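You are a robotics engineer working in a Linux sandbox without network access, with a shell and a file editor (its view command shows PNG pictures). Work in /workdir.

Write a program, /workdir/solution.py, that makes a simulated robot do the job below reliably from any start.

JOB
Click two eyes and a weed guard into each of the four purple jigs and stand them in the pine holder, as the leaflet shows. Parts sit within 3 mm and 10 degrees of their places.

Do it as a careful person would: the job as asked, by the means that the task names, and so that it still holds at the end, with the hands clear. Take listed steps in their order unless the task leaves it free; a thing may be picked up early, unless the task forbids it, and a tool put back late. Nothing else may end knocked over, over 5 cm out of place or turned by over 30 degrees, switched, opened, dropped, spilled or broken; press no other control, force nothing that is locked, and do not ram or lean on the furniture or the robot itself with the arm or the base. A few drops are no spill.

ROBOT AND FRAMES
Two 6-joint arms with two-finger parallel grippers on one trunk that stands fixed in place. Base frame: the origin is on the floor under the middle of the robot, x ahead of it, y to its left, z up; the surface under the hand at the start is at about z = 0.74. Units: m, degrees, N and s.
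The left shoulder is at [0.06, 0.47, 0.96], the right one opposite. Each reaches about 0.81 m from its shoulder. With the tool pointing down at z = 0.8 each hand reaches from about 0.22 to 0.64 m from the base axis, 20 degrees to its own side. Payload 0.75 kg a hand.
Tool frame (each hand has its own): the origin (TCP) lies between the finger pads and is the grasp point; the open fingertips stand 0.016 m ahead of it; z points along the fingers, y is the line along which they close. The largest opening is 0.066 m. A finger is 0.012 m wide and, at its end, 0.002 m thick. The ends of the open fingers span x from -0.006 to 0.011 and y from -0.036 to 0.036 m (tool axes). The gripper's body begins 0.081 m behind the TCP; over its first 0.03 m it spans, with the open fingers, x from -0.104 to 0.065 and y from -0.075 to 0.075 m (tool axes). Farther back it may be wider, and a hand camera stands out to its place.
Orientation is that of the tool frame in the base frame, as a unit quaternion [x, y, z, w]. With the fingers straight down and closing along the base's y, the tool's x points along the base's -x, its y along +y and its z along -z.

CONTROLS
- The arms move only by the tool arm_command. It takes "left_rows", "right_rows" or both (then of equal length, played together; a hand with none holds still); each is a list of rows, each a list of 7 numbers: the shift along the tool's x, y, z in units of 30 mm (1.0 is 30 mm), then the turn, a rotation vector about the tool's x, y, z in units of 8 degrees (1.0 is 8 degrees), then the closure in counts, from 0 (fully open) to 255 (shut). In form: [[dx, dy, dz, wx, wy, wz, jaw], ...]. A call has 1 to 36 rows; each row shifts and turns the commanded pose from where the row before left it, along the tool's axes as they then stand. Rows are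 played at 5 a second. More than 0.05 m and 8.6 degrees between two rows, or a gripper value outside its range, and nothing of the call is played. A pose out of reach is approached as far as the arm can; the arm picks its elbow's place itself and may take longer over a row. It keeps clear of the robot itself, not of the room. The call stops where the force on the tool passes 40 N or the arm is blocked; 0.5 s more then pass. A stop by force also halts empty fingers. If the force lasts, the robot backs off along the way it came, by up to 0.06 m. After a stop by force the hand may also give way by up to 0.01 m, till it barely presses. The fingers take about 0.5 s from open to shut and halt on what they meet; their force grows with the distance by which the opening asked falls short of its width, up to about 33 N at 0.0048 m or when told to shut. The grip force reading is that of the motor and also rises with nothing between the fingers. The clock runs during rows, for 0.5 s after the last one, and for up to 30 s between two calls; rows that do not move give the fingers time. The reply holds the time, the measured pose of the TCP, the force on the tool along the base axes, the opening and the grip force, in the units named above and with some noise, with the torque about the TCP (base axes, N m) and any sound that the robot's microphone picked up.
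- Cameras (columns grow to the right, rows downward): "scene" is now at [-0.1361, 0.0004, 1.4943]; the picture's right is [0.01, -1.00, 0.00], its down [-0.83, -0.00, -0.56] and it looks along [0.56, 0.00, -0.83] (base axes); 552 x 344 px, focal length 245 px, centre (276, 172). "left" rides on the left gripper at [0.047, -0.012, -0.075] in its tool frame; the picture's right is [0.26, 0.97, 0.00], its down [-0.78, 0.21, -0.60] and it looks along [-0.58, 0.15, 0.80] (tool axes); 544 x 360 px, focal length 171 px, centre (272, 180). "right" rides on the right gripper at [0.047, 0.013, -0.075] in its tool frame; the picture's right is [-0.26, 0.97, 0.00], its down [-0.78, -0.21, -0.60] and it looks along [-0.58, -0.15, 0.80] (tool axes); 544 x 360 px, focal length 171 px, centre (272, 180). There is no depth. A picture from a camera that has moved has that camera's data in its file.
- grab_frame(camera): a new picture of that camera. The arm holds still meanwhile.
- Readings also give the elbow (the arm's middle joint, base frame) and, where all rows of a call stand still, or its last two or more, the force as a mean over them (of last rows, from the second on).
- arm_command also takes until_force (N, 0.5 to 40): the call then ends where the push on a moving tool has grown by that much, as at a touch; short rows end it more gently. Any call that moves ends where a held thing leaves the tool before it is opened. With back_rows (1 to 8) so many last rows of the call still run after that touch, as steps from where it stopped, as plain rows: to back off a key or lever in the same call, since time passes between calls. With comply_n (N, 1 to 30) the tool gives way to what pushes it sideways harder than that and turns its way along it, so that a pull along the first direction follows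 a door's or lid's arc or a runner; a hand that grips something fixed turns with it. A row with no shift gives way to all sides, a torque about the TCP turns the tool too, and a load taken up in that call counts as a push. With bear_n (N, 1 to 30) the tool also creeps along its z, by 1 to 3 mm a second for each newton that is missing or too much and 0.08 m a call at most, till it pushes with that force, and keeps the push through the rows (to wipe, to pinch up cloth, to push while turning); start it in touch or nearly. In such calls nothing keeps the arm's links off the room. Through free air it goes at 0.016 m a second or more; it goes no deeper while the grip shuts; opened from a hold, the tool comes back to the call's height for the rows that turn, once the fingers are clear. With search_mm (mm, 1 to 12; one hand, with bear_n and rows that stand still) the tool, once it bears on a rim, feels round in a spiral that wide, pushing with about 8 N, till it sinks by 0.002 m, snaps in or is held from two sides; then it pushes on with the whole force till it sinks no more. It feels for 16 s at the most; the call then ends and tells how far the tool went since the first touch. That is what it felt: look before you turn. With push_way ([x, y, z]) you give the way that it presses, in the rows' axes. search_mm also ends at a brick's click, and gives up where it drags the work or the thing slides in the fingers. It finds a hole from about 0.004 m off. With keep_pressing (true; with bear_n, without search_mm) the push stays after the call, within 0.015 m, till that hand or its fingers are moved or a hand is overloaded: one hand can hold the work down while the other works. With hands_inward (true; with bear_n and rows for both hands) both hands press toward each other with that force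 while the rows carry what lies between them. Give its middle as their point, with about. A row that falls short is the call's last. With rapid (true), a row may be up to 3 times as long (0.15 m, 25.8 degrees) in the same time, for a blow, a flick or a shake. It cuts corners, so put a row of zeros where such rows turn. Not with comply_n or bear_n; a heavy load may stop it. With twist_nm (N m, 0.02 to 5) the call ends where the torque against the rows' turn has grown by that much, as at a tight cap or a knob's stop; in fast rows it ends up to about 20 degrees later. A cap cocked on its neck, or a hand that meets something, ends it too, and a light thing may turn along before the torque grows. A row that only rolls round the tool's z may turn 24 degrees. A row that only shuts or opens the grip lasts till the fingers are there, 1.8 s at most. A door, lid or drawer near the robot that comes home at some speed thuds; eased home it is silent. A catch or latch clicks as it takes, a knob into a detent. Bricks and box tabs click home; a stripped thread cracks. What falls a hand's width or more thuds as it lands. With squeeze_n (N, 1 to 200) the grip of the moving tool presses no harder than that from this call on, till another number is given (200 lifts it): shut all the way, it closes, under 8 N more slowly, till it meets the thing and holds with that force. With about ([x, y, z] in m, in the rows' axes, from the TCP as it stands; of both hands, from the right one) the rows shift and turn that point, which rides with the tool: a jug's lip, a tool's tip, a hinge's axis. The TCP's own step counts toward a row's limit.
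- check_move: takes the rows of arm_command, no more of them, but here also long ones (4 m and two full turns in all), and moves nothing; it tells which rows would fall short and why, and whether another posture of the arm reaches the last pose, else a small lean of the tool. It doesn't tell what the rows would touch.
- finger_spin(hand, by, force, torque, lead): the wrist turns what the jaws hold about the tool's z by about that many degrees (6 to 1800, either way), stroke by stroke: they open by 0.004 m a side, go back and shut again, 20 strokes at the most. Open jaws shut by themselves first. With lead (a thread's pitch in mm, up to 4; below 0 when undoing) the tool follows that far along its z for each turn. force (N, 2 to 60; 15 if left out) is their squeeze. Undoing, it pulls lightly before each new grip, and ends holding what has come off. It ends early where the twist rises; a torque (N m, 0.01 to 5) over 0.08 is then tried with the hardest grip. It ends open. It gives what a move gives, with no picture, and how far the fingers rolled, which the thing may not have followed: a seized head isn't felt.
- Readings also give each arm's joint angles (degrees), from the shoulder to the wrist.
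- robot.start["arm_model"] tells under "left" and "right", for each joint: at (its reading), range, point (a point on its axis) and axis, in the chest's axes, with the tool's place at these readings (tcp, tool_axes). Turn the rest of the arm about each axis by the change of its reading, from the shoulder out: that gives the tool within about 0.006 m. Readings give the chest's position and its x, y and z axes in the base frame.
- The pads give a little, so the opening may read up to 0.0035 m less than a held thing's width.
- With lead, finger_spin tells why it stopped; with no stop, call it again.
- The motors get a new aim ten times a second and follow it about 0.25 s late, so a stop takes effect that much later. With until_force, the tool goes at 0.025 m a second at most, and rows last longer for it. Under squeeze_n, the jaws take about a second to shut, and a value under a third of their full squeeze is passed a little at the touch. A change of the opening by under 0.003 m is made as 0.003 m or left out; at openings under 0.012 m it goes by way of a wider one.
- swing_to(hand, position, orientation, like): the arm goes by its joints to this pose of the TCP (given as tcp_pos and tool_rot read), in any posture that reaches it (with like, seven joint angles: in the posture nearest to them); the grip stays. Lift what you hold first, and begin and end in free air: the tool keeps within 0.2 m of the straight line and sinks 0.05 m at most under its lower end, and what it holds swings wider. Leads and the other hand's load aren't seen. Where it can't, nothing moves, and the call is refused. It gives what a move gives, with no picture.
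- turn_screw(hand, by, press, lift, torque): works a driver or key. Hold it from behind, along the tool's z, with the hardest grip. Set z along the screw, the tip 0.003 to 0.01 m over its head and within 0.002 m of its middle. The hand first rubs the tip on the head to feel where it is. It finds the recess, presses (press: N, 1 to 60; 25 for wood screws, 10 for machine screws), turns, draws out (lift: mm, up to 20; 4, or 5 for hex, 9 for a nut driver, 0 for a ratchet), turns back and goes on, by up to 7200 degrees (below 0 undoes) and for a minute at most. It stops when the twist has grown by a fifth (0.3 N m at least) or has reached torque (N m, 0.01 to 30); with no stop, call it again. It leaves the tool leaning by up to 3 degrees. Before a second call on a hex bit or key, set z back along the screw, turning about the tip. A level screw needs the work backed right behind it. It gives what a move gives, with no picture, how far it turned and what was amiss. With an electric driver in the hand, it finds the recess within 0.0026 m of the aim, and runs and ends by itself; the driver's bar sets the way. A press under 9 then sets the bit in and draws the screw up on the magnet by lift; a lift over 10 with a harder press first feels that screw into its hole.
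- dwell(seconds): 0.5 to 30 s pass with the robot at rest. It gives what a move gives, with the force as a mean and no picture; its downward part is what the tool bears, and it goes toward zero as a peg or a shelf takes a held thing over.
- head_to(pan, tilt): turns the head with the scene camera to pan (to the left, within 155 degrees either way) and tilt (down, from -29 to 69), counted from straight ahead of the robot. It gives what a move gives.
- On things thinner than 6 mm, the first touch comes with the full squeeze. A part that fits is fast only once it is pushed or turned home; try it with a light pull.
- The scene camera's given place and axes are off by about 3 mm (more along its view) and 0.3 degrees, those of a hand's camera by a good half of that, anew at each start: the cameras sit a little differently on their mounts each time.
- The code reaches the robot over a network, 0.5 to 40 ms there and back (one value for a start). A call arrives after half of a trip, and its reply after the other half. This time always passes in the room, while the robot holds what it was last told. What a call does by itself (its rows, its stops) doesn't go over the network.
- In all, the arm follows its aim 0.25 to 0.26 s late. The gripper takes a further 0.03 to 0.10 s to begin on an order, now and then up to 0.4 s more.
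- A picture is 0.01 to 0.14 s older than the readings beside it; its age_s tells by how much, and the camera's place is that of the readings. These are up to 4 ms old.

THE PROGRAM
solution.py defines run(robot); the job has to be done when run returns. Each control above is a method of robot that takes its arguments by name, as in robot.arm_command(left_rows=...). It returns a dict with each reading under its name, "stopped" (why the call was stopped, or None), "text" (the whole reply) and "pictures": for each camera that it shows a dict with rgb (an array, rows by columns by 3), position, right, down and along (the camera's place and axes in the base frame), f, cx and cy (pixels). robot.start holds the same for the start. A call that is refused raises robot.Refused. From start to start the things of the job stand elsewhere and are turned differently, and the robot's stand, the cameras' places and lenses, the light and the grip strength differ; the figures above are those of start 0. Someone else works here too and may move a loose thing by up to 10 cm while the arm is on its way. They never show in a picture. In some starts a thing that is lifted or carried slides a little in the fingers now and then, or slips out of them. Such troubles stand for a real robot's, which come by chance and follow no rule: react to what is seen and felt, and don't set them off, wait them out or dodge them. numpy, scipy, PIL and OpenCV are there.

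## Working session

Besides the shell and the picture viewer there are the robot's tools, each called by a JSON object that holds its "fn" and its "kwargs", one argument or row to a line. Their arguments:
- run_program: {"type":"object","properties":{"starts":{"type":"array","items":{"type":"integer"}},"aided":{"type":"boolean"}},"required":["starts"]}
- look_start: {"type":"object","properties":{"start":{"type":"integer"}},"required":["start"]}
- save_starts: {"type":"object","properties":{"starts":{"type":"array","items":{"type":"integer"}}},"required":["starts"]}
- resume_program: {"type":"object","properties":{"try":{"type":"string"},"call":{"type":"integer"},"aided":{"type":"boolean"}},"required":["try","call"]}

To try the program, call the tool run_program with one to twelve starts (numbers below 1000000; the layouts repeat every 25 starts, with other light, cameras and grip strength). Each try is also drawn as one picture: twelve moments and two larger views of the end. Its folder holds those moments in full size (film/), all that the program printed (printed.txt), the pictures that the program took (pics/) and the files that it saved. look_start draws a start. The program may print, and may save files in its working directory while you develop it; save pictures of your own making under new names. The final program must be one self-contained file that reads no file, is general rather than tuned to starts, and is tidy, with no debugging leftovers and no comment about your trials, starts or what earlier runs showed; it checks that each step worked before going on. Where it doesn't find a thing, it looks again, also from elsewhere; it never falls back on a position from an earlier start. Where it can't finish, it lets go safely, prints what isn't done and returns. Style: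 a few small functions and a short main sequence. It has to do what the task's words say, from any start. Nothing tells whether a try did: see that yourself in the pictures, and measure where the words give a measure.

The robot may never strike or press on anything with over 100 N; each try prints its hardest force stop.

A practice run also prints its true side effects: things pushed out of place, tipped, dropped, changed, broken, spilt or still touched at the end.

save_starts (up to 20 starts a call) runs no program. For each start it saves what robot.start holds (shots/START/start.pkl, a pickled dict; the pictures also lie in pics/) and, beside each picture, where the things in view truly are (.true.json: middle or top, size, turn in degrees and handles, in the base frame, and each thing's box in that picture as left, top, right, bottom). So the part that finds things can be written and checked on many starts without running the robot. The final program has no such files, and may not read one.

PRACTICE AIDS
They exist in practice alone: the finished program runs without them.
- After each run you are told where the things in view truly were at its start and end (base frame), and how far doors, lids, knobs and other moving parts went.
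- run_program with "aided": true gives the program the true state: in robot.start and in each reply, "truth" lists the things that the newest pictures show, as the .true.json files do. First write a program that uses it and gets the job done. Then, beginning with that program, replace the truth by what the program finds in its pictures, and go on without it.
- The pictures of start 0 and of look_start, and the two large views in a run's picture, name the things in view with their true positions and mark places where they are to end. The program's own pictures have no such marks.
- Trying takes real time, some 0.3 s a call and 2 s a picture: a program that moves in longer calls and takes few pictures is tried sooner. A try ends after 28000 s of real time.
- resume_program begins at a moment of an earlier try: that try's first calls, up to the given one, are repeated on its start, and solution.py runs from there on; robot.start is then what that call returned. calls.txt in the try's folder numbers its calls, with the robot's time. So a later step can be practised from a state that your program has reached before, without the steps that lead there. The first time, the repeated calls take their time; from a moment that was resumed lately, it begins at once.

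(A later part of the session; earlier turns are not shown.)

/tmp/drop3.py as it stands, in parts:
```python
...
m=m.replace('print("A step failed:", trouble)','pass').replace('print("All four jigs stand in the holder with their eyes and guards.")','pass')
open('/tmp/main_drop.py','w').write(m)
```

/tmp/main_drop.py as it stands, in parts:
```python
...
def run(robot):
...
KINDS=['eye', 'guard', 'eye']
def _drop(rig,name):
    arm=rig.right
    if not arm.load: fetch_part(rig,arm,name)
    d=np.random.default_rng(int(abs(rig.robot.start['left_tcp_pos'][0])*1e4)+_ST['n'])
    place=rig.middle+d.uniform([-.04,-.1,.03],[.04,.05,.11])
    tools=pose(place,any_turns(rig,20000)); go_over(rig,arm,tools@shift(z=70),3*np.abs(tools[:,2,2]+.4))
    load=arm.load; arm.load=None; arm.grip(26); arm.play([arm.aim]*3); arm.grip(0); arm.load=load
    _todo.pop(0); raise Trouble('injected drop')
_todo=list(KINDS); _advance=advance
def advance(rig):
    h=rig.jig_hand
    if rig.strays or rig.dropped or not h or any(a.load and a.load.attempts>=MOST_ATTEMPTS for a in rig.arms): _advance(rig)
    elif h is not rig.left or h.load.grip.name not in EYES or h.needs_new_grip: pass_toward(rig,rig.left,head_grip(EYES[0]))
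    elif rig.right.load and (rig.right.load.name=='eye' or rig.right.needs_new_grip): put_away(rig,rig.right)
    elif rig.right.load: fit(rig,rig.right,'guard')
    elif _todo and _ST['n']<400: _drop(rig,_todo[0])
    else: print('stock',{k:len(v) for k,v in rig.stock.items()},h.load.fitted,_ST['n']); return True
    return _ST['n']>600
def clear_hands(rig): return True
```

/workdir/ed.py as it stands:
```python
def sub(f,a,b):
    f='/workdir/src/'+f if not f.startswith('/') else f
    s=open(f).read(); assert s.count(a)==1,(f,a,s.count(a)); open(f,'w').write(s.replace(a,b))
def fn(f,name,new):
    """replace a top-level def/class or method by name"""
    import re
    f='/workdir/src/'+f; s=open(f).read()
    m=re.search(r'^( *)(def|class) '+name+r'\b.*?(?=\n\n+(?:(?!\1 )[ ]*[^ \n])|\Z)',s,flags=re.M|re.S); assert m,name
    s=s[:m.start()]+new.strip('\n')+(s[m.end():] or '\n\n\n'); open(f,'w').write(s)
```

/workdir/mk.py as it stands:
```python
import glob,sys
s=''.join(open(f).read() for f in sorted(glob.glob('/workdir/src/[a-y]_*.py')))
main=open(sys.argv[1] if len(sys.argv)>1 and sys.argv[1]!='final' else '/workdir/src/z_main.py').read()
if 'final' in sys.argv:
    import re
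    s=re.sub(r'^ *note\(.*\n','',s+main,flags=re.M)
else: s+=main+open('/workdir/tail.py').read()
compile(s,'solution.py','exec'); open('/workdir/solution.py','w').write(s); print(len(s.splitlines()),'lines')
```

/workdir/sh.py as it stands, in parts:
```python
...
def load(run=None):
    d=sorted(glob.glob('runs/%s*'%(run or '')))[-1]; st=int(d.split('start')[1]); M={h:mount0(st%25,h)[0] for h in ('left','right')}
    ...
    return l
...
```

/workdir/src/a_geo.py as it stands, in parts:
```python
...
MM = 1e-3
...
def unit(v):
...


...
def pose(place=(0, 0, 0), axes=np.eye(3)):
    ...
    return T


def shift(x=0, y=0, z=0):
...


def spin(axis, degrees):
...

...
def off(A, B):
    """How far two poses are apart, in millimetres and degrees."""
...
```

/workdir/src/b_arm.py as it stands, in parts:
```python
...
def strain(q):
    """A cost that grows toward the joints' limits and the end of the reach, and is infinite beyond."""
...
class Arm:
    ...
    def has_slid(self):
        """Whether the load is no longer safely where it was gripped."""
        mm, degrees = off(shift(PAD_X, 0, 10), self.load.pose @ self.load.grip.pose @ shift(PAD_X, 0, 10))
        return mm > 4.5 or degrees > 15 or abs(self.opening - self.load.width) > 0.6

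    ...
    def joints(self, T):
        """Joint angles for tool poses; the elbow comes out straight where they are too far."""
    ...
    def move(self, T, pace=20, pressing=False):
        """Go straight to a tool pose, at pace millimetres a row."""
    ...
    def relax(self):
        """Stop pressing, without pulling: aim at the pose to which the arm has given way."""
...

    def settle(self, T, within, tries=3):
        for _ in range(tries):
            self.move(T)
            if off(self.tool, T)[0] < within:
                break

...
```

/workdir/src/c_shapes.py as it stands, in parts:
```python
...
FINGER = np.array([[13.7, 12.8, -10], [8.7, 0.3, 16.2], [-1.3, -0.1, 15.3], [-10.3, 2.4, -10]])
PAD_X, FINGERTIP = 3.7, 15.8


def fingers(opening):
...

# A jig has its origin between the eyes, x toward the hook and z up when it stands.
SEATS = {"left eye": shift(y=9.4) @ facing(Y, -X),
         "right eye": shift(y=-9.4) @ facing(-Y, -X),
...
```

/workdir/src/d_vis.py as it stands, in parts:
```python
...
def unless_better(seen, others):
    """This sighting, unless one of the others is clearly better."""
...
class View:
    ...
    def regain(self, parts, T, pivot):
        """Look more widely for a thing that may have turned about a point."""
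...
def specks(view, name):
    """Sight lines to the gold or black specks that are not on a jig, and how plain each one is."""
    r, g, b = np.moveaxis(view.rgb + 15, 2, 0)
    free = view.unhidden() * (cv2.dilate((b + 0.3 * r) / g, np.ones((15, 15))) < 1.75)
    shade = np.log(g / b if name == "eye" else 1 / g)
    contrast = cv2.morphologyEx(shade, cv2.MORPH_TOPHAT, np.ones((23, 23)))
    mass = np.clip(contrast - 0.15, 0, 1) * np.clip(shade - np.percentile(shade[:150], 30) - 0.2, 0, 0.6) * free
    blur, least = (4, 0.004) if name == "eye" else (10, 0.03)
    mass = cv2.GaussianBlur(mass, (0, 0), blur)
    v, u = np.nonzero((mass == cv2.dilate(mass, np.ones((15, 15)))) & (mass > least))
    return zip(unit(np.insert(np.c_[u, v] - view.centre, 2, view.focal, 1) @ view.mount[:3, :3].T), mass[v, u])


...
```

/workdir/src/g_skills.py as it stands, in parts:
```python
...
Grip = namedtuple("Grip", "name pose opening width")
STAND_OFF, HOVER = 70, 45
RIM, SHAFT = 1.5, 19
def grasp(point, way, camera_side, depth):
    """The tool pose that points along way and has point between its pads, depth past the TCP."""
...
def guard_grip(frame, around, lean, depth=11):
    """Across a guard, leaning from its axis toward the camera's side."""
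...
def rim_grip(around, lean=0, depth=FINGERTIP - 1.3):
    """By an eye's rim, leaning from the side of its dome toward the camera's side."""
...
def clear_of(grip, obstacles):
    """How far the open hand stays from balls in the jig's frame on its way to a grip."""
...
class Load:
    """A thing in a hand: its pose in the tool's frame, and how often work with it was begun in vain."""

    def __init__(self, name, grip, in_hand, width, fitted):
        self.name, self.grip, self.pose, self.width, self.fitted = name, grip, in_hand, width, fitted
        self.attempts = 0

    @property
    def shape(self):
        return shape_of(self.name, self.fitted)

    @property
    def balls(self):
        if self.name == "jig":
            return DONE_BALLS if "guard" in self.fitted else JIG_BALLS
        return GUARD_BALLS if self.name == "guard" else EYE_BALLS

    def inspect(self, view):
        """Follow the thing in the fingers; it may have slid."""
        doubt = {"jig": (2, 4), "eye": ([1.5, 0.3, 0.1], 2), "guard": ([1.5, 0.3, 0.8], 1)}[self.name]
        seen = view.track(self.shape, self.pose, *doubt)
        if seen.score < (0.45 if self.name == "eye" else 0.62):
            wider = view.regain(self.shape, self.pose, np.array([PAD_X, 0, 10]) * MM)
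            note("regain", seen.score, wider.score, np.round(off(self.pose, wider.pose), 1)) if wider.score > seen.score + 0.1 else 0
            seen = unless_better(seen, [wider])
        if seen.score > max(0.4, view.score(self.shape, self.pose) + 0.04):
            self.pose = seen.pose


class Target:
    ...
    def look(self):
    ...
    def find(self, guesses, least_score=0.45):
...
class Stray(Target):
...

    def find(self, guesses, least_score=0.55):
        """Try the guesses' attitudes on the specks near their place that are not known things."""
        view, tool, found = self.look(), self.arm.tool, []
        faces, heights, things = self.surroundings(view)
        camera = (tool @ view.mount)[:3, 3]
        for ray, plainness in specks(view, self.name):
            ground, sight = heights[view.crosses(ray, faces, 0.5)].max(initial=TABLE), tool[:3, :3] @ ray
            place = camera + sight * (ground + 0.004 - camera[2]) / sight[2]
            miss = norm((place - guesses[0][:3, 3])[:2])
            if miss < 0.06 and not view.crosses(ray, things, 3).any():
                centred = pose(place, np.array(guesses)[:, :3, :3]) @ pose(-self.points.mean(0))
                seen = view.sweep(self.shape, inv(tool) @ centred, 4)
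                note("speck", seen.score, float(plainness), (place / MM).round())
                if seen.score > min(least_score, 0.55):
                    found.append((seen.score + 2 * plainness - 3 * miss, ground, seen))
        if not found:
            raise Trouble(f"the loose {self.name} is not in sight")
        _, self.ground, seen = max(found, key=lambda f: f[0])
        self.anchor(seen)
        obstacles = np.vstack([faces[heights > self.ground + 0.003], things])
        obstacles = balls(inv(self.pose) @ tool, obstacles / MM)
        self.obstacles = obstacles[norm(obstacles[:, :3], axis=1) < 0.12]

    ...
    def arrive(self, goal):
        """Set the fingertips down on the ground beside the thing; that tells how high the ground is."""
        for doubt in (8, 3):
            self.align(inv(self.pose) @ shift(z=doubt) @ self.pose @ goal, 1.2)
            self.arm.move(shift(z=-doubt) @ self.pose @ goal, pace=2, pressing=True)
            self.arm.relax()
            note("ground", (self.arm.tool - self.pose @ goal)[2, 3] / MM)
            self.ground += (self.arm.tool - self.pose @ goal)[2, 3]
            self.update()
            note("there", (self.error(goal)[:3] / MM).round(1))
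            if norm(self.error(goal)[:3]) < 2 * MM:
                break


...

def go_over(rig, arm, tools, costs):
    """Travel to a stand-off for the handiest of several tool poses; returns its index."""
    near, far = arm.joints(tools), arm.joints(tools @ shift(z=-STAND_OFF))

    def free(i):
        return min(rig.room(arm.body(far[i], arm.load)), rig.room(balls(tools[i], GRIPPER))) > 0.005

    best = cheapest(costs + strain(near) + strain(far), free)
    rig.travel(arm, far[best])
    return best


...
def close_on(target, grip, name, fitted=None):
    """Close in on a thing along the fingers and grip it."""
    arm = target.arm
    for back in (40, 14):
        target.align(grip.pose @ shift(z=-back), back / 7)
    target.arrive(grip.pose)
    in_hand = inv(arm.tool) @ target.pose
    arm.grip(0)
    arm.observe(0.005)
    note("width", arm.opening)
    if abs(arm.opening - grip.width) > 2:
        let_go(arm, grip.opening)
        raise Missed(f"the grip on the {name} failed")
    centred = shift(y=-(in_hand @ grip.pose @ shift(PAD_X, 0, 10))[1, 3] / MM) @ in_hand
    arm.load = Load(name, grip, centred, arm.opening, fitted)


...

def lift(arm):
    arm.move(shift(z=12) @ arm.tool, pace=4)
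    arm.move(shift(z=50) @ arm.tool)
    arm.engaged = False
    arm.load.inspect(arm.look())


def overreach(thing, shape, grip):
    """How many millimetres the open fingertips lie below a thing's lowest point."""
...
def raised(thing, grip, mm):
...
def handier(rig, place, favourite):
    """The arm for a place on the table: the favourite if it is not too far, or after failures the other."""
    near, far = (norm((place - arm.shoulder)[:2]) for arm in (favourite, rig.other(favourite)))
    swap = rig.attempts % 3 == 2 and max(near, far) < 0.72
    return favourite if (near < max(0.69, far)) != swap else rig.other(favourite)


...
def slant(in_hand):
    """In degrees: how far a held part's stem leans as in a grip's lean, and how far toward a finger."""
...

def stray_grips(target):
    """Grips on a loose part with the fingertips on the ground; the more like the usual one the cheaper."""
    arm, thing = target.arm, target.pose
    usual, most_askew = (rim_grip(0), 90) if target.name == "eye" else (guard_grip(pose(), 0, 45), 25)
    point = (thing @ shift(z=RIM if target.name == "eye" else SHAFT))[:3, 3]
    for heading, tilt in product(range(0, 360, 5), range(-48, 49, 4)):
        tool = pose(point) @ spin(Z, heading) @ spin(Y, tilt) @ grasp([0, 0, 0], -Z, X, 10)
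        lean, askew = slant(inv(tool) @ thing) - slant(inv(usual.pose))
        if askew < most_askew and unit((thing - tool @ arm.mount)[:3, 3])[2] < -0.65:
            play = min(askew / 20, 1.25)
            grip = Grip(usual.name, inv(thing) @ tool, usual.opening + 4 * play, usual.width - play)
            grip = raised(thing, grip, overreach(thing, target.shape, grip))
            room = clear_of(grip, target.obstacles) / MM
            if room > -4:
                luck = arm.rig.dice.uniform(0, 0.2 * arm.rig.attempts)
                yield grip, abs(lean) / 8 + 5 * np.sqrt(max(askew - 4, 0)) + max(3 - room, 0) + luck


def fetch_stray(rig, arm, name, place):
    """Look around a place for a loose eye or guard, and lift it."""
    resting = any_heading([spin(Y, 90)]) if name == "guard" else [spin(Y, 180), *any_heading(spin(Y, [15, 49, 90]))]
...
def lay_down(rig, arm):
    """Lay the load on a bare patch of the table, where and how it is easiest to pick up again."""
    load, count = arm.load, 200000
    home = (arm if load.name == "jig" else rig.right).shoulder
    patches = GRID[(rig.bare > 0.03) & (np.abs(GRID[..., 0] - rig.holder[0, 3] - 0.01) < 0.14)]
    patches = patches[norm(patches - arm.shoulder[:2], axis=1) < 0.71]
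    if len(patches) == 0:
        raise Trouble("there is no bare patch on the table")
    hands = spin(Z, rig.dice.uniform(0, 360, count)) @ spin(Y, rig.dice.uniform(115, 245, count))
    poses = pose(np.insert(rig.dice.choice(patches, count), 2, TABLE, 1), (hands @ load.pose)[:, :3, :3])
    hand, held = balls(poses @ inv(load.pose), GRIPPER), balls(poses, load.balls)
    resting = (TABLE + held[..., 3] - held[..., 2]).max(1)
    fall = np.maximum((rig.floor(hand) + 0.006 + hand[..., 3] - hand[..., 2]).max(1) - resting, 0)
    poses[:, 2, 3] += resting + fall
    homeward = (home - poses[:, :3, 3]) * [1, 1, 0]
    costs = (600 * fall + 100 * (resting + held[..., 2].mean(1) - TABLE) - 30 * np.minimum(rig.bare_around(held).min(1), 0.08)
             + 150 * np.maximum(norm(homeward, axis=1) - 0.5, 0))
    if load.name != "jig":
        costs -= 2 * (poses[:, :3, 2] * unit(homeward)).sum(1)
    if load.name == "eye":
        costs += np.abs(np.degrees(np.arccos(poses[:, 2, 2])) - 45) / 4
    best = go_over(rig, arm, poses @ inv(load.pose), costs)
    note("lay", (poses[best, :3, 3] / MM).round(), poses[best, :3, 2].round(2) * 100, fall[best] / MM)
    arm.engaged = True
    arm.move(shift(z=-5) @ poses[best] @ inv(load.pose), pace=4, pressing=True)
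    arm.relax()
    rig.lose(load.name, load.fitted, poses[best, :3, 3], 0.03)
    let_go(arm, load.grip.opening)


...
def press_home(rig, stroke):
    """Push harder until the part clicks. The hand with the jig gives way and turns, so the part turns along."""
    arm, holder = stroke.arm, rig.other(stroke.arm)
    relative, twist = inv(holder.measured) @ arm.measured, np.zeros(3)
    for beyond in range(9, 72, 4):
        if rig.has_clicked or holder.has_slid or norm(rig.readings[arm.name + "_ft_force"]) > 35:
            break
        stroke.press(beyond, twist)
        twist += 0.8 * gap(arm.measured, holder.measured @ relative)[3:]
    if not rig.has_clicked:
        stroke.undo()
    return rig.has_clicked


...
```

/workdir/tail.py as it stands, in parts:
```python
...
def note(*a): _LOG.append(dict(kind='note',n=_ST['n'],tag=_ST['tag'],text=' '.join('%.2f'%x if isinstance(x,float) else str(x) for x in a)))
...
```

View /workdir/pics/a.png

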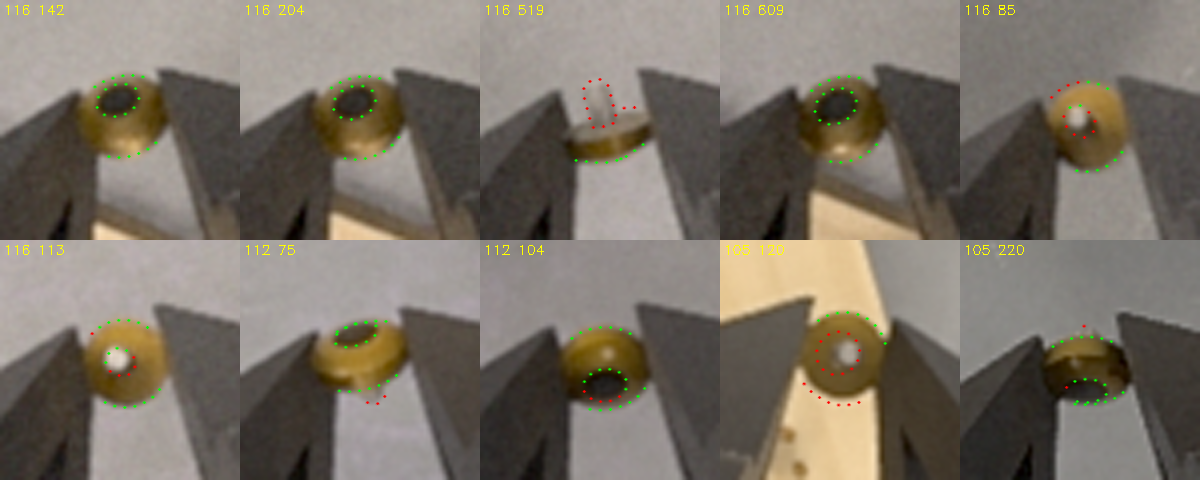

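```bash
cd /workdir && python - <<'E'
from ed import *
sub('d_vis.py','(4, 0.004) if name','(4, 0.015) if name')
sub('g_skills.py','''                if seen.score > min(least_score, 0.55):
''','''                if seen.score + min(2 * plainness, 0.2) > least_score:
''')
sub('g_skills.py','def find(self, guesses, least_score=0.55):','def find(self, guesses, least_score=0.66):')
sub('g_skills.py','''            self.arm.move(shift(z=-doubt) @ self.pose @ goal, pace=2, pressing=True)
            self.arm.relax()
''','''            self.arm.touch_down(self.pose @ goal, doubt)
''')
sub('g_skills.py','for doubt in (8, 3):','for doubt in (8, 4):')
sub('b_arm.py','''    def settle(self, T, within, tries=3):''','''    def touch_down(self, T, doubt):
        """Sink in steps from above a tool pose to as far below it, or until the hand is borne."""
        for height in range(doubt - 4, -doubt - 1, -4):
            self.move(shift(z=height) @ T, pace=2, pressing=True)
            if self.force[2] > 12:
                break
        self.relax()

    def settle(self, T, within, tries=3):''')
sub('b_arm.py','''    @property
    def has_lost_load(self):''','''    @property
    def force(self):
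        return self.rig.readings[self.name + "_ft_force"]

    @property
    def has_lost_load(self):''')
sub('g_skills.py','norm(rig.readings[arm.name + "_ft_force"]) > 35','norm(arm.force) > 35')
sub('g_skills.py','''    arm.move(shift(z=-5) @ poses[best] @ inv(load.pose), pace=4, pressing=True)
    arm.relax()
''','''    arm.move(shift(z=12) @ poses[best] @ inv(load.pose), pace=8)
    arm.touch_down(poses[best] @ inv(load.pose), 8)
''')
sub('g_skills.py','np.arccos(poses[:, 2, 2])) - 45) / 4','np.arccos(poses[:, 2, 2])) - 57) / 3')
sub('g_skills.py','''def go_over(rig, arm, tools, costs):
    """Travel to a stand-off for the handiest of several tool poses; returns its index."""
    near, far = arm.joints(tools), arm.joints(tools @ shift(z=-STAND_OFF))
''','''def go_over(rig, arm, tools, costs, closing_in=True):
    """Travel to a stand-off for the handiest of several tool poses; returns its index."""
    far = arm.joints(tools @ shift(z=-STAND_OFF))
    near = arm.joints(tools) if closing_in else far
''')
sub('g_skills.py','''    go_over(rig, arm, tools, costs)


def go_over_grips''','''    go_over(rig, arm, tools, costs, closing_in=False)


def go_over_grips''')
fn('g_skills.py','stray_grips','''def stray_grips(target):
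    """Grips on a loose part with the fingertips on the ground; the more like the usual one the cheaper."""
    arm, thing = target.arm, target.pose
    usual, most_askew = (rim_grip(0), 90) if target.name == "eye" else (guard_grip(pose(), 0, 45), 25)
    point = (thing @ shift(z=RIM if target.name == "eye" else SHAFT))[:3, 3]
    farther = pose(0.01 * unit(point - arm.shoulder)) @ shift(z=-8)
    for heading, tilt in product(range(0, 360, 5), range(-48, 49, 4)):
        tool = pose(point) @ spin(Z, heading) @ spin(Y, tilt) @ grasp([0, 0, 0], -Z, X, 10)
        lean, askew = slant(inv(tool) @ thing) - slant(inv(usual.pose))
        flatness = 0.65 + unit(point - (tool @ arm.mount)[:3, 3])[2]
        if askew < most_askew and flatness < 0.3 and np.isfinite(strain(arm.joints(farther @ tool))):
            play = min(askew / 20, 1.25)
            grip = Grip(usual.name, inv(thing) @ tool, usual.opening + 4 * play, usual.width - play)
            grip = raised(thing, grip, overreach(thing, target.shape, grip))
            room = clear_of(grip, target.obstacles) / MM
            if room > -4:
                excess = np.maximum([askew - 4, 3 - room, 40 * flatness], 0)
                luck = arm.rig.dice.uniform(0, 0.5 * arm.rig.attempts)
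                yield grip, abs(lean) / 8 + 4 * np.sqrt(excess[0]) + excess[1:].sum() + luck
''')
sub('g_skills.py','''    lift(arm)
    note("slant", slant(arm.load.pose).round())
    arm.load.grip = grip._replace(pose=inv(arm.load.pose))
''','''    lift(arm)
    view, part = arm.look(), arm.load
    same, reverse = (view.regain(target.shape, part.pose @ T, GRIP_POINT) for T in (pose(), END_FOR_END[name]))
    part.pose = unless_better(same, [reverse]).pose
    part.grip = grip._replace(pose=inv(part.pose))
    note("slant", slant(part.pose).round(), same.score, reverse.score)
''')
sub('g_skills.py','np.array([PAD_X, 0, 10]) * MM)','GRIP_POINT)')
sub('c_shapes.py','PAD_X, FINGERTIP = 3.7, 15.8\n','PAD_X, FINGERTIP = 3.7, 15.8\nGRIP_POINT = np.array([PAD_X, 0, 10]) * MM\n')
sub('b_arm.py','off(shift(PAD_X, 0, 10), self.load.pose @ self.load.grip.pose @ shift(PAD_X, 0, 10))','off(pose(GRIP_POINT), self.load.pose @ self.load.grip.pose @ pose(GRIP_POINT))')
sub('g_skills.py','grip.pose @ shift(PAD_X, 0, 10))[1, 3]','grip.pose @ pose(GRIP_POINT))[1, 3]')
sub('c_shapes.py','''
# A jig has its origin''','''END_FOR_END = {"eye": shift(z=3) @ spin(Y, 180), "guard": shift(z=42) @ spin(Y, 180)}

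# A jig has its origin''')
sub('g_skills.py','max(near, far) < 0.72','max(near, far) < 0.73')
E
sed -n '/^END_FOR/,+2p;/^LOOSE/p' src/c_shapes.py
cat > /tmp/drop4.py <<'E'
# fault injection: parts let go low over the bare mat / from the meeting place
import re,subprocess,sys
subprocess.run(['python','/tmp/drop3.py',*sys.argv[1:]])
m=open('/tmp/main_drop.py').read()
m=m.replace("place=rig.middle+d.uniform([-.04,-.1,.03],[.04,.05,.11])","place=rig.middle+d.uniform([-.04,-.1,-.03],[.04,.0,.0])")
m=m.replace("    return _ST['n']>600","    return _ST['n']>520").replace("_ST['n']<400","_ST['n']<330")
m=m.replace("_todo=list(KINDS)","MOST_SEARCHES=6; _todo=list(KINDS)")
open('/tmp/main_drop.py','w').write(m)
E
python /tmp/drop4.py guard eye eye eye && python mk.py /tmp/main_drop.py
```

```text
LOOSE = {"eye": EYE + [Part(STEM_CLOUD, "steel", "solid")], "guard": GUARD + [Part(STEM_CLOUD, "dark", "solid")]}
END_FOR_END = {"eye": shift(z=3) @ spin(Y, 180), "guard": shift(z=42) @ spin(Y, 180)}

# A jig has its origin between the eyes, x toward the hook and z up when it stands.
1843 lines
```

```bash
cd /workdir && python - <<'E'
from ed import *
sub('g_skills.py','''    part.pose = unless_better(same, [reverse]).pose
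''','''    if reverse.score > same.score + 0.1:
        part.pose = reverse.pose
''')
E
python /tmp/drop4.py guard eye eye eye && python mk.py /tmp/main_drop.py
```

```text
1844 lines
```

{"fn": "run_program", "kwargs": {
  "starts": [105,107,112,116,119,121,123],
  "aided": true
}}

```text
start 105: the program ran to its end; ended at 841 s after 559 calls; force stops 0; side effects: wj jig1 is still touched; picture: runs/034_start105/film.png
truly, at the start (base frame, m): pine jig holder middle [0.582, 0.08, 0.756], turned -169.0 degrees; musky jig middle [0.534, 0.373, 0.764], turned -67.0 degrees; musky jig middle [0.576, 0.384, 0.764], turned -72.0 degrees; musky jig middle [0.621, 0.407, 0.764], turned -65.0 degrees; musky jig middle [0.663, 0.417, 0.764], turned -70.0 degrees; stem eye middle [0.482, -0.135, 0.763], turned -75.0 degrees; stem eye middle [0.492, -0.173, 0.763], turned -75.0 degrees; stem eye middle [0.503, -0.212, 0.763], turned -75.0 degrees; jig board middle [0.59, 0.396, 0.747], turned -69.0 degrees; eye and guard board middle [0.56, -0.175, 0.752], turned -75.0 degrees
truly, at the end (base frame, m): pine jig holder middle [0.582, 0.08, 0.756], turned -169.0 degrees; musky jig middle [0.558, 0.475, 0.939], turned -2.0 degrees; musky jig middle [0.576, 0.384, 0.764], turned -72.0 degrees; musky jig middle [0.621, 0.407, 0.764], turned -65.0 degrees; musky jig middle [0.663, 0.417, 0.764], turned -70.0 degrees; stem eye middle [0.577, -0.058, 0.746], turned -11.0 degrees; stem eye middle [0.538, -0.116, 0.763], turned -36.0 degrees; long weed guard middle [0.554, 0.491, 0.939], turned -52.0 degrees; stem eye middle [0.495, -0.169, 0.763], turned -75.0 degrees; stem eye middle [0.548, -0.155, 0.763], turned -75.0 degrees; long weed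 guard middle [0.615, -0.136, 0.785], turned -75.0 degrees; stem eye middle [0.505, -0.208, 0.763], turned -75.0 degrees; stem eye middle [0.558, -0.194, 0.763], turned -75.0 degrees; long weed guard middle [0.626, -0.178, 0.785], turned -75.0 degrees; stem eye middle [0.515, -0.247, 0.763], turned -75.0 degrees; stem eye middle [0.568, -0.233, 0.763], turned -75.0 degrees
A dropped eye cannot be picked up
calls 559

start 107: the program ran to its end; ended at 736 s after 506 calls; force stops 0; side effects: wj jig1 is still touched; picture: runs/034_start107/film.png
truly, at the start (base frame, m): pine jig holder middle [0.525, -0.017, 0.756], turned -167.0 degrees; musky jig middle [0.43, 0.292, 0.764], turned -99.0 degrees; musky jig middle [0.472, 0.28, 0.764], turned -104.0 degrees; musky jig middle [0.521, 0.275, 0.764], turned -97.0 degrees; musky jig middle [0.563, 0.262, 0.764], turned -102.0 degrees; stem eye middle [0.442, -0.216, 0.763], turned -83.0 degrees; stem eye middle [0.497, -0.209, 0.763], turned -83.0 degrees; long weed guard middle [0.566, -0.195, 0.785], turned -83.0 degrees; stem eye middle [0.447, -0.255, 0.763], turned -83.0 degrees; stem eye middle [0.502, -0.249, 0.763], turned -83.0 degrees; long weed guard middle [0.571, -0.238, 0.785], turned -83.0 degrees; stem eye middle [0.452, -0.295, 0.763], turned -83.0 degrees; stem eye middle [0.507, -0.288, 0.763], turned -83.0 degrees; long weed guard middle [0.576, -0.282, 0.785], turned -83.0 degrees; stem eye middle [0.457, -0.335, 0.763], turned -83.0 degrees; stem eye middle [0.511, -0.328, 0.763], turned -83.0 degrees
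truly, at the end (base frame, m): pine jig holder middle [0.525, -0.017, 0.756], turned -167.0 degrees; musky jig middle [0.557, 0.48, 0.948], turned 3.0 degrees; musky jig middle [0.472, 0.28, 0.764], turned -104.0 degrees; musky jig middle [0.521, 0.275, 0.764], turned -97.0 degrees; musky jig middle [0.563, 0.262, 0.764], turned -102.0 degrees; stem eye middle [0.445, -0.213, 0.763], turned -119.0 degrees; stem eye middle [0.5, -0.207, 0.763], turned -83.0 degrees; stem eye middle [0.45, -0.253, 0.763], turned -83.0 degrees; stem eye middle [0.504, -0.247, 0.763], turned -83.0 degrees; long weed guard middle [0.574, -0.236, 0.785], turned -83.0 degrees; stem eye middle [0.509, -0.286, 0.763], turned -83.0 degrees; long weed guard middle [0.579, -0.28, 0.785], turned -83.0 degrees; long weed guard middle [0.584, -0.324, 0.785], turned -83.0 degrees; eye and guard board middle [0.517, -0.265, 0.752], turned -83.0 degrees; jig board middle [0.49, 0.282, 0.747], turned -101.0 degrees; jig leaflet middle [0.8, 0.025, 0.873], turned -89.0 degrees
stock {'eye': 8, 'guard': 3} {'guard'} 506
calls 506

start 112: the program ran to its end; ended at 631 s after 422 calls; force stops 0; side effects: wj jig1 is still touched; picture: runs/034_start112/film.png
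truly, at the start (base frame, m): pine jig holder middle [0.467, 0.049, 0.756], turned 34.0 degrees; musky jig middle [0.431, 0.373, 0.764], turned -80.0 degrees; musky jig middle [0.474, 0.374, 0.764], turned -85.0 degrees; musky jig middle [0.523, 0.386, 0.764], turned -78.0 degrees; musky jig middle [0.566, 0.387, 0.764], turned -83.0 degrees; stem eye middle [0.367, -0.213, 0.763], turned -73.0 degrees; stem eye middle [0.419, -0.197, 0.763], turned -73.0 degrees; long weed guard middle [0.484, -0.171, 0.785], turned -73.0 degrees; stem eye middle [0.379, -0.252, 0.763], turned -73.0 degrees; stem eye middle [0.431, -0.235, 0.763], turned -73.0 degrees; long weed guard middle [0.497, -0.213, 0.785], turned -73.0 degrees; stem eye middle [0.391, -0.29, 0.763], turned -73.0 degrees; stem eye middle [0.443, -0.274, 0.763], turned -73.0 degrees; long weed guard middle [0.511, -0.255, 0.785], turned -73.0 degrees; stem eye middle [0.403, -0.328, 0.763], turned -73.0 degrees; stem eye middle [0.455, -0.312, 0.763], turned -73.0 degrees
truly, at the end (base frame, m): pine jig holder middle [0.467, 0.049, 0.756], turned 34.0 degrees; musky jig middle [0.423, 0.015, 0.894], turned 159.0 degrees; musky jig middle [0.474, 0.374, 0.764], turned -85.0 degrees; musky jig middle [0.523, 0.386, 0.764], turned -78.0 degrees; musky jig middle [0.566, 0.387, 0.764], turned -83.0 degrees; stem eye middle [0.419, -0.198, 0.763], turned -73.0 degrees; long weed guard middle [0.417, 0.011, 0.908], turned -85.0 degrees; stem eye middle [0.431, -0.236, 0.763], turned -73.0 degrees; long weed guard middle [0.497, -0.213, 0.785], turned -73.0 degrees; stem eye middle [0.443, -0.274, 0.763], turned -73.0 degrees; long weed guard middle [0.51, -0.255, 0.785], turned -73.0 degrees; stem eye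 middle [0.455, -0.312, 0.763], turned -73.0 degrees; long weed guard middle [0.523, -0.297, 0.785], turned -73.0 degrees; eye and guard board middle [0.446, -0.252, 0.752], turned -73.0 degrees; jig leaflet middle [0.758, -0.016, 0.873], turned -88.0 degrees; jig board middle [0.491, 0.382, 0.747], turned -82.0 degrees
stock {'eye': 8, 'guard': 3} {'guard'} 422
calls 422

start 116: the program ran to its end; ended at 746 s after 471 calls; force stops 0; side effects: wj jig2 is still touched; picture: runs/034_start116/film.png
truly, at the start (base frame, m): pine jig holder middle [0.384, 0.069, 0.756], turned -58.0 degrees; musky jig middle [0.327, 0.377, 0.764], turned -83.0 degrees; musky jig middle [0.37, 0.376, 0.764], turned -88.0 degrees; musky jig middle [0.42, 0.385, 0.764], turned -81.0 degrees; musky jig middle [0.463, 0.384, 0.764], turned -86.0 degrees; stem eye middle [0.311, -0.174, 0.763], turned -94.0 degrees; stem eye middle [0.366, -0.178, 0.763], turned -94.0 degrees; long weed guard middle [0.436, -0.176, 0.785], turned -94.0 degrees; stem eye middle [0.309, -0.214, 0.763], turned -94.0 degrees; stem eye middle [0.364, -0.218, 0.763], turned -94.0 degrees; long weed guard middle [0.433, -0.22, 0.785], turned -94.0 degrees; stem eye middle [0.306, -0.254, 0.763], turned -94.0 degrees; stem eye middle [0.361, -0.258, 0.763], turned -94.0 degrees; long weed guard middle [0.431, -0.264, 0.785], turned -94.0 degrees; stem eye middle [0.304, -0.294, 0.763], turned -94.0 degrees; stem eye middle [0.358, -0.298, 0.763], turned -94.0 degrees
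truly, at the end (base frame, m): pine jig holder middle [0.384, 0.069, 0.756], turned -58.0 degrees; musky jig middle [0.327, 0.377, 0.764], turned -83.0 degrees; musky jig middle [0.405, -0.022, 0.949], turned -132.0 degrees; musky jig middle [0.42, 0.385, 0.764], turned -81.0 degrees; musky jig middle [0.463, 0.384, 0.764], turned -86.0 degrees; stem eye middle [0.311, -0.174, 0.763], turned -94.0 degrees; stem eye middle [0.366, -0.178, 0.763], turned -94.0 degrees; long weed guard middle [0.402, -0.035, 0.959], turned 80.0 degrees; stem eye middle [0.309, -0.214, 0.763], turned -94.0 degrees; stem eye middle [0.306, -0.254, 0.763], turned -94.0 degrees; eye and guard board middle [0.372, -0.238, 0.752], turned -94.0 degrees; jig leaflet middle [0.673, 0.044, 0.873], turned -104.0 degrees
stock {'eye': 8, 'guard': 3} {'guard'} 471
calls 471

start 119: the program ran to its end; ended at 744 s after 455 calls; force stops 0; side effects: wj jig2 is still touched; picture: runs/034_start119/film.png
truly, at the start (base frame, m): pine jig holder middle [0.427, 0.103, 0.756], turned 23.0 degrees; musky jig middle [0.355, 0.42, 0.764], turned -70.0 degrees; musky jig middle [0.398, 0.429, 0.764], turned -75.0 degrees; musky jig middle [0.444, 0.449, 0.764], turned -68.0 degrees; musky jig middle [0.487, 0.458, 0.764], turned -73.0 degrees; stem eye middle [0.354, -0.101, 0.763], turned -103.0 degrees; stem eye middle [0.407, -0.114, 0.763], turned -103.0 degrees; long weed guard middle [0.477, -0.124, 0.785], turned -103.0 degrees; stem eye middle [0.345, -0.14, 0.763], turned -103.0 degrees; stem eye middle [0.398, -0.152, 0.763], turned -103.0 degrees; stem eye middle [0.335, -0.179, 0.763], turned -103.0 degrees; stem eye middle [0.389, -0.191, 0.763], turned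 -103.0 degrees; stem eye middle [0.326, -0.218, 0.763], turned -103.0 degrees; stem eye middle [0.38, -0.23, 0.763], turned -103.0 degrees; eye and guard board middle [0.403, -0.174, 0.752], turned -103.0 degrees
truly, at the end (base frame, m): pine jig holder middle [0.427, 0.104, 0.756], turned 23.0 degrees; musky jig middle [0.355, 0.42, 0.764], turned -70.0 degrees; musky jig middle [0.427, 0.013, 0.924], turned -17.0 degrees; musky jig middle [0.444, 0.449, 0.764], turned -68.0 degrees; musky jig middle [0.487, 0.458, 0.764], turned -73.0 degrees; stem eye middle [0.408, -0.114, 0.763], turned -103.0 degrees; long weed guard middle [0.425, 0.027, 0.917], turned -60.0 degrees; stem eye middle [0.345, -0.141, 0.763], turned -103.0 degrees; stem eye middle [0.399, -0.153, 0.763], turned -103.0 degrees; stem eye middle [0.336, -0.18, 0.763], turned -103.0 degrees; stem eye middle [0.389, -0.192, 0.763], turned -103.0 degrees; stem eye middle [0.327, -0.219, 0.763], turned -103.0 degrees; stem eye middle [0.38, -0.231, 0.763], turned -103.0 degrees; eye and guard board middle [0.404, -0.175, 0.752], turned -103.0 degrees; jig leaflet middle [0.729, 0.192, 0.873], turned -87.0 degrees
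A dropped eye cannot be picked up
stock {'eye': 7, 'guard': 3} {'guard'} 455
calls 455

start 121: the program ran to its end; ended at 809 s after 483 calls; force stops 0; side effects: wj jig1 is still touched; picture: runs/034_start121/film.png
truly, at the start (base frame, m): pine jig holder middle [0.534, 0.051, 0.756], turned -23.0 degrees; musky jig middle [0.488, 0.387, 0.764], turned -107.0 degrees; musky jig middle [0.527, 0.369, 0.764], turned -112.0 degrees; musky jig middle [0.576, 0.358, 0.764], turned -105.0 degrees; musky jig middle [0.615, 0.339, 0.764], turned -110.0 degrees; stem eye middle [0.481, -0.138, 0.763], turned -95.0 degrees; long weed guard middle [0.607, -0.142, 0.785], turned -95.0 degrees; stem eye middle [0.478, -0.178, 0.763], turned -95.0 degrees; stem eye middle [0.533, -0.182, 0.763], turned -95.0 degrees; long weed guard middle [0.603, -0.186, 0.785], turned -95.0 degrees; stem eye middle [0.475, -0.218, 0.763], turned -95.0 degrees; stem eye middle [0.53, -0.222, 0.763], turned -95.0 degrees; long weed guard middle [0.6, -0.229, 0.785], turned -95.0 degrees; stem eye middle [0.472, -0.257, 0.763], turned -95.0 degrees; stem eye middle [0.527, -0.262, 0.763], turned -95.0 degrees; long weed guard middle [0.596, -0.273, 0.785], turned -95.0 degrees
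truly, at the end (base frame, m): pine jig holder middle [0.534, 0.051, 0.756], turned -23.0 degrees; musky jig middle [0.56, 0.479, 0.944], turned -1.0 degrees; musky jig middle [0.527, 0.369, 0.764], turned -112.0 degrees; musky jig middle [0.576, 0.358, 0.764], turned -105.0 degrees; musky jig middle [0.615, 0.339, 0.764], turned -110.0 degrees; stem eye middle [0.484, -0.136, 0.763], turned 9.0 degrees; stem eye middle [0.539, -0.141, 0.763], turned -95.0 degrees; long weed guard middle [0.426, 0.049, 0.767], turned -156.0 degrees; stem eye middle [0.481, -0.176, 0.763], turned -95.0 degrees; stem eye middle [0.535, -0.181, 0.763], turned -95.0 degrees; long weed guard middle [0.605, -0.185, 0.785], turned -95.0 degrees; stem eye middle [0.477, -0.216, 0.763], turned -95.0 degrees; stem eye middle [0.532, -0.221, 0.763], turned -95.0 degrees; long weed guard middle [0.601, -0.229, 0.785], turned -95.0 degrees; stem eye middle [0.474, -0.256, 0.763], turned -95.0 degrees; stem eye middle [0.528, -0.261, 0.763], turned -95.0 degrees
A dropped guard cannot be picked up
stock {'eye': 8, 'guard': 3} set() 483
calls 483

start 123: the program ran to its end; ended at 874 s after 541 calls; force stops 0; side effects: wj jig1 is still touched; picture: runs/034_start123/film.png
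truly, at the start (base frame, m): pine jig holder middle [0.501, 0.039, 0.756], turned 76.0 degrees; musky jig middle [0.485, 0.378, 0.764], turned -88.0 degrees; musky jig middle [0.529, 0.373, 0.764], turned -93.0 degrees; musky jig middle [0.578, 0.378, 0.764], turned -86.0 degrees; musky jig middle [0.622, 0.373, 0.764], turned -91.0 degrees; stem eye middle [0.475, -0.238, 0.763], turned -76.0 degrees; long weed guard middle [0.595, -0.203, 0.785], turned -76.0 degrees; stem eye middle [0.484, -0.277, 0.763], turned -76.0 degrees; stem eye middle [0.494, -0.316, 0.763], turned -76.0 degrees; stem eye middle [0.503, -0.355, 0.763], turned -76.0 degrees; eye and guard board middle [0.552, -0.281, 0.752], turned -76.0 degrees
truly, at the end (base frame, m): pine jig holder middle [0.502, 0.041, 0.756], turned 76.0 degrees; musky jig middle [0.497, -0.057, 0.885], turned -15.0 degrees; musky jig middle [0.529, 0.373, 0.764], turned -93.0 degrees; musky jig middle [0.578, 0.378, 0.764], turned -86.0 degrees; musky jig middle [0.622, 0.373, 0.764], turned -91.0 degrees; stem eye middle [0.528, -0.005, 0.765], turned 48.0 degrees; stem eye middle [0.528, -0.225, 0.763], turned -76.0 degrees; stem eye middle [0.484, -0.277, 0.763], turned -76.0 degrees; stem eye middle [0.538, -0.264, 0.763], turned -76.0 degrees; long weed guard middle [0.616, -0.288, 0.785], turned -76.0 degrees; long weed guard middle [0.626, -0.331, 0.785], turned -76.0 degrees; eye and guard board middle [0.552, -0.281, 0.752], turned -76.0 degrees; jig leaflet middle [0.793, 0.082, 0.873], turned -84.0 degrees; jig board middle [0.546, 0.378, 0.747], turned -90.0 degrees
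A dropped guard cannot be picked up
calls 541
```

```bash
cd /workdir && ls && wc -l src/*.py && ls old && cat /tmp/u.py | head -50
```

```text
arm.py
build.py
bun.py
dev.py
e1.py
ed.py
ex.py
fake.py
jm.py
lay2.py
lg.py
mk.py
mont.py
old
pics
plt.py
pp.py
runs
sh.py
shots
sm.py
solution.py
sr.py
src
start0
stray.py
t1.py
t2.py
t3.py
t4.py
t5.py
tail.py
trk.py
vis.py
  112 src/a_geo.py
  209 src/b_arm.py
  136 src/c_shapes.py
  222 src/d_vis.py
   61 src/e_survey.py
  146 src/f_rig.py
  742 src/g_skills.py
  149 src/z_main.py
 1777 total
an1.py
an2.py
b1.py
b2.py
exp1.py
exp2.py
exp3.py
exp4.py
f1.py
f2.py
f3.py
fric.pkl
h1.py
j1.py
j2.py
j3.py
jig1.pkl
jig2.pkl
k2.py
kin.py
lay.py
s1.py
src1
src2
src3
src4
src5
src6
src7
st.py
t1.pkl
import sys,subprocess,re
for r in sys.argv[1:]:
    o=subprocess.run(['python','sr.py',r],capture_output=True,text=True,cwd='/workdir'); last=None; k=0
    for l in (o.stdout+o.stderr).splitlines():
        l=l.replace("('the loose eye is not in sight')",'NS').replace("('the loose guard is not in sight')",'NS').replace("OutOfReach('no posture reaches there')",'NOPOSE').replace('fetch_part','part').replace('take_over','over')
        key=re.sub(r'^\d+ ','',l)
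        if re.fullmatch(r'[LR],\w+ (NS|NOPOSE)',key): print(key[0]+key.split()[1],end=' '); k=1; continue
        if k: print(); k=0
        print(l[:190])
    if k: print()
```

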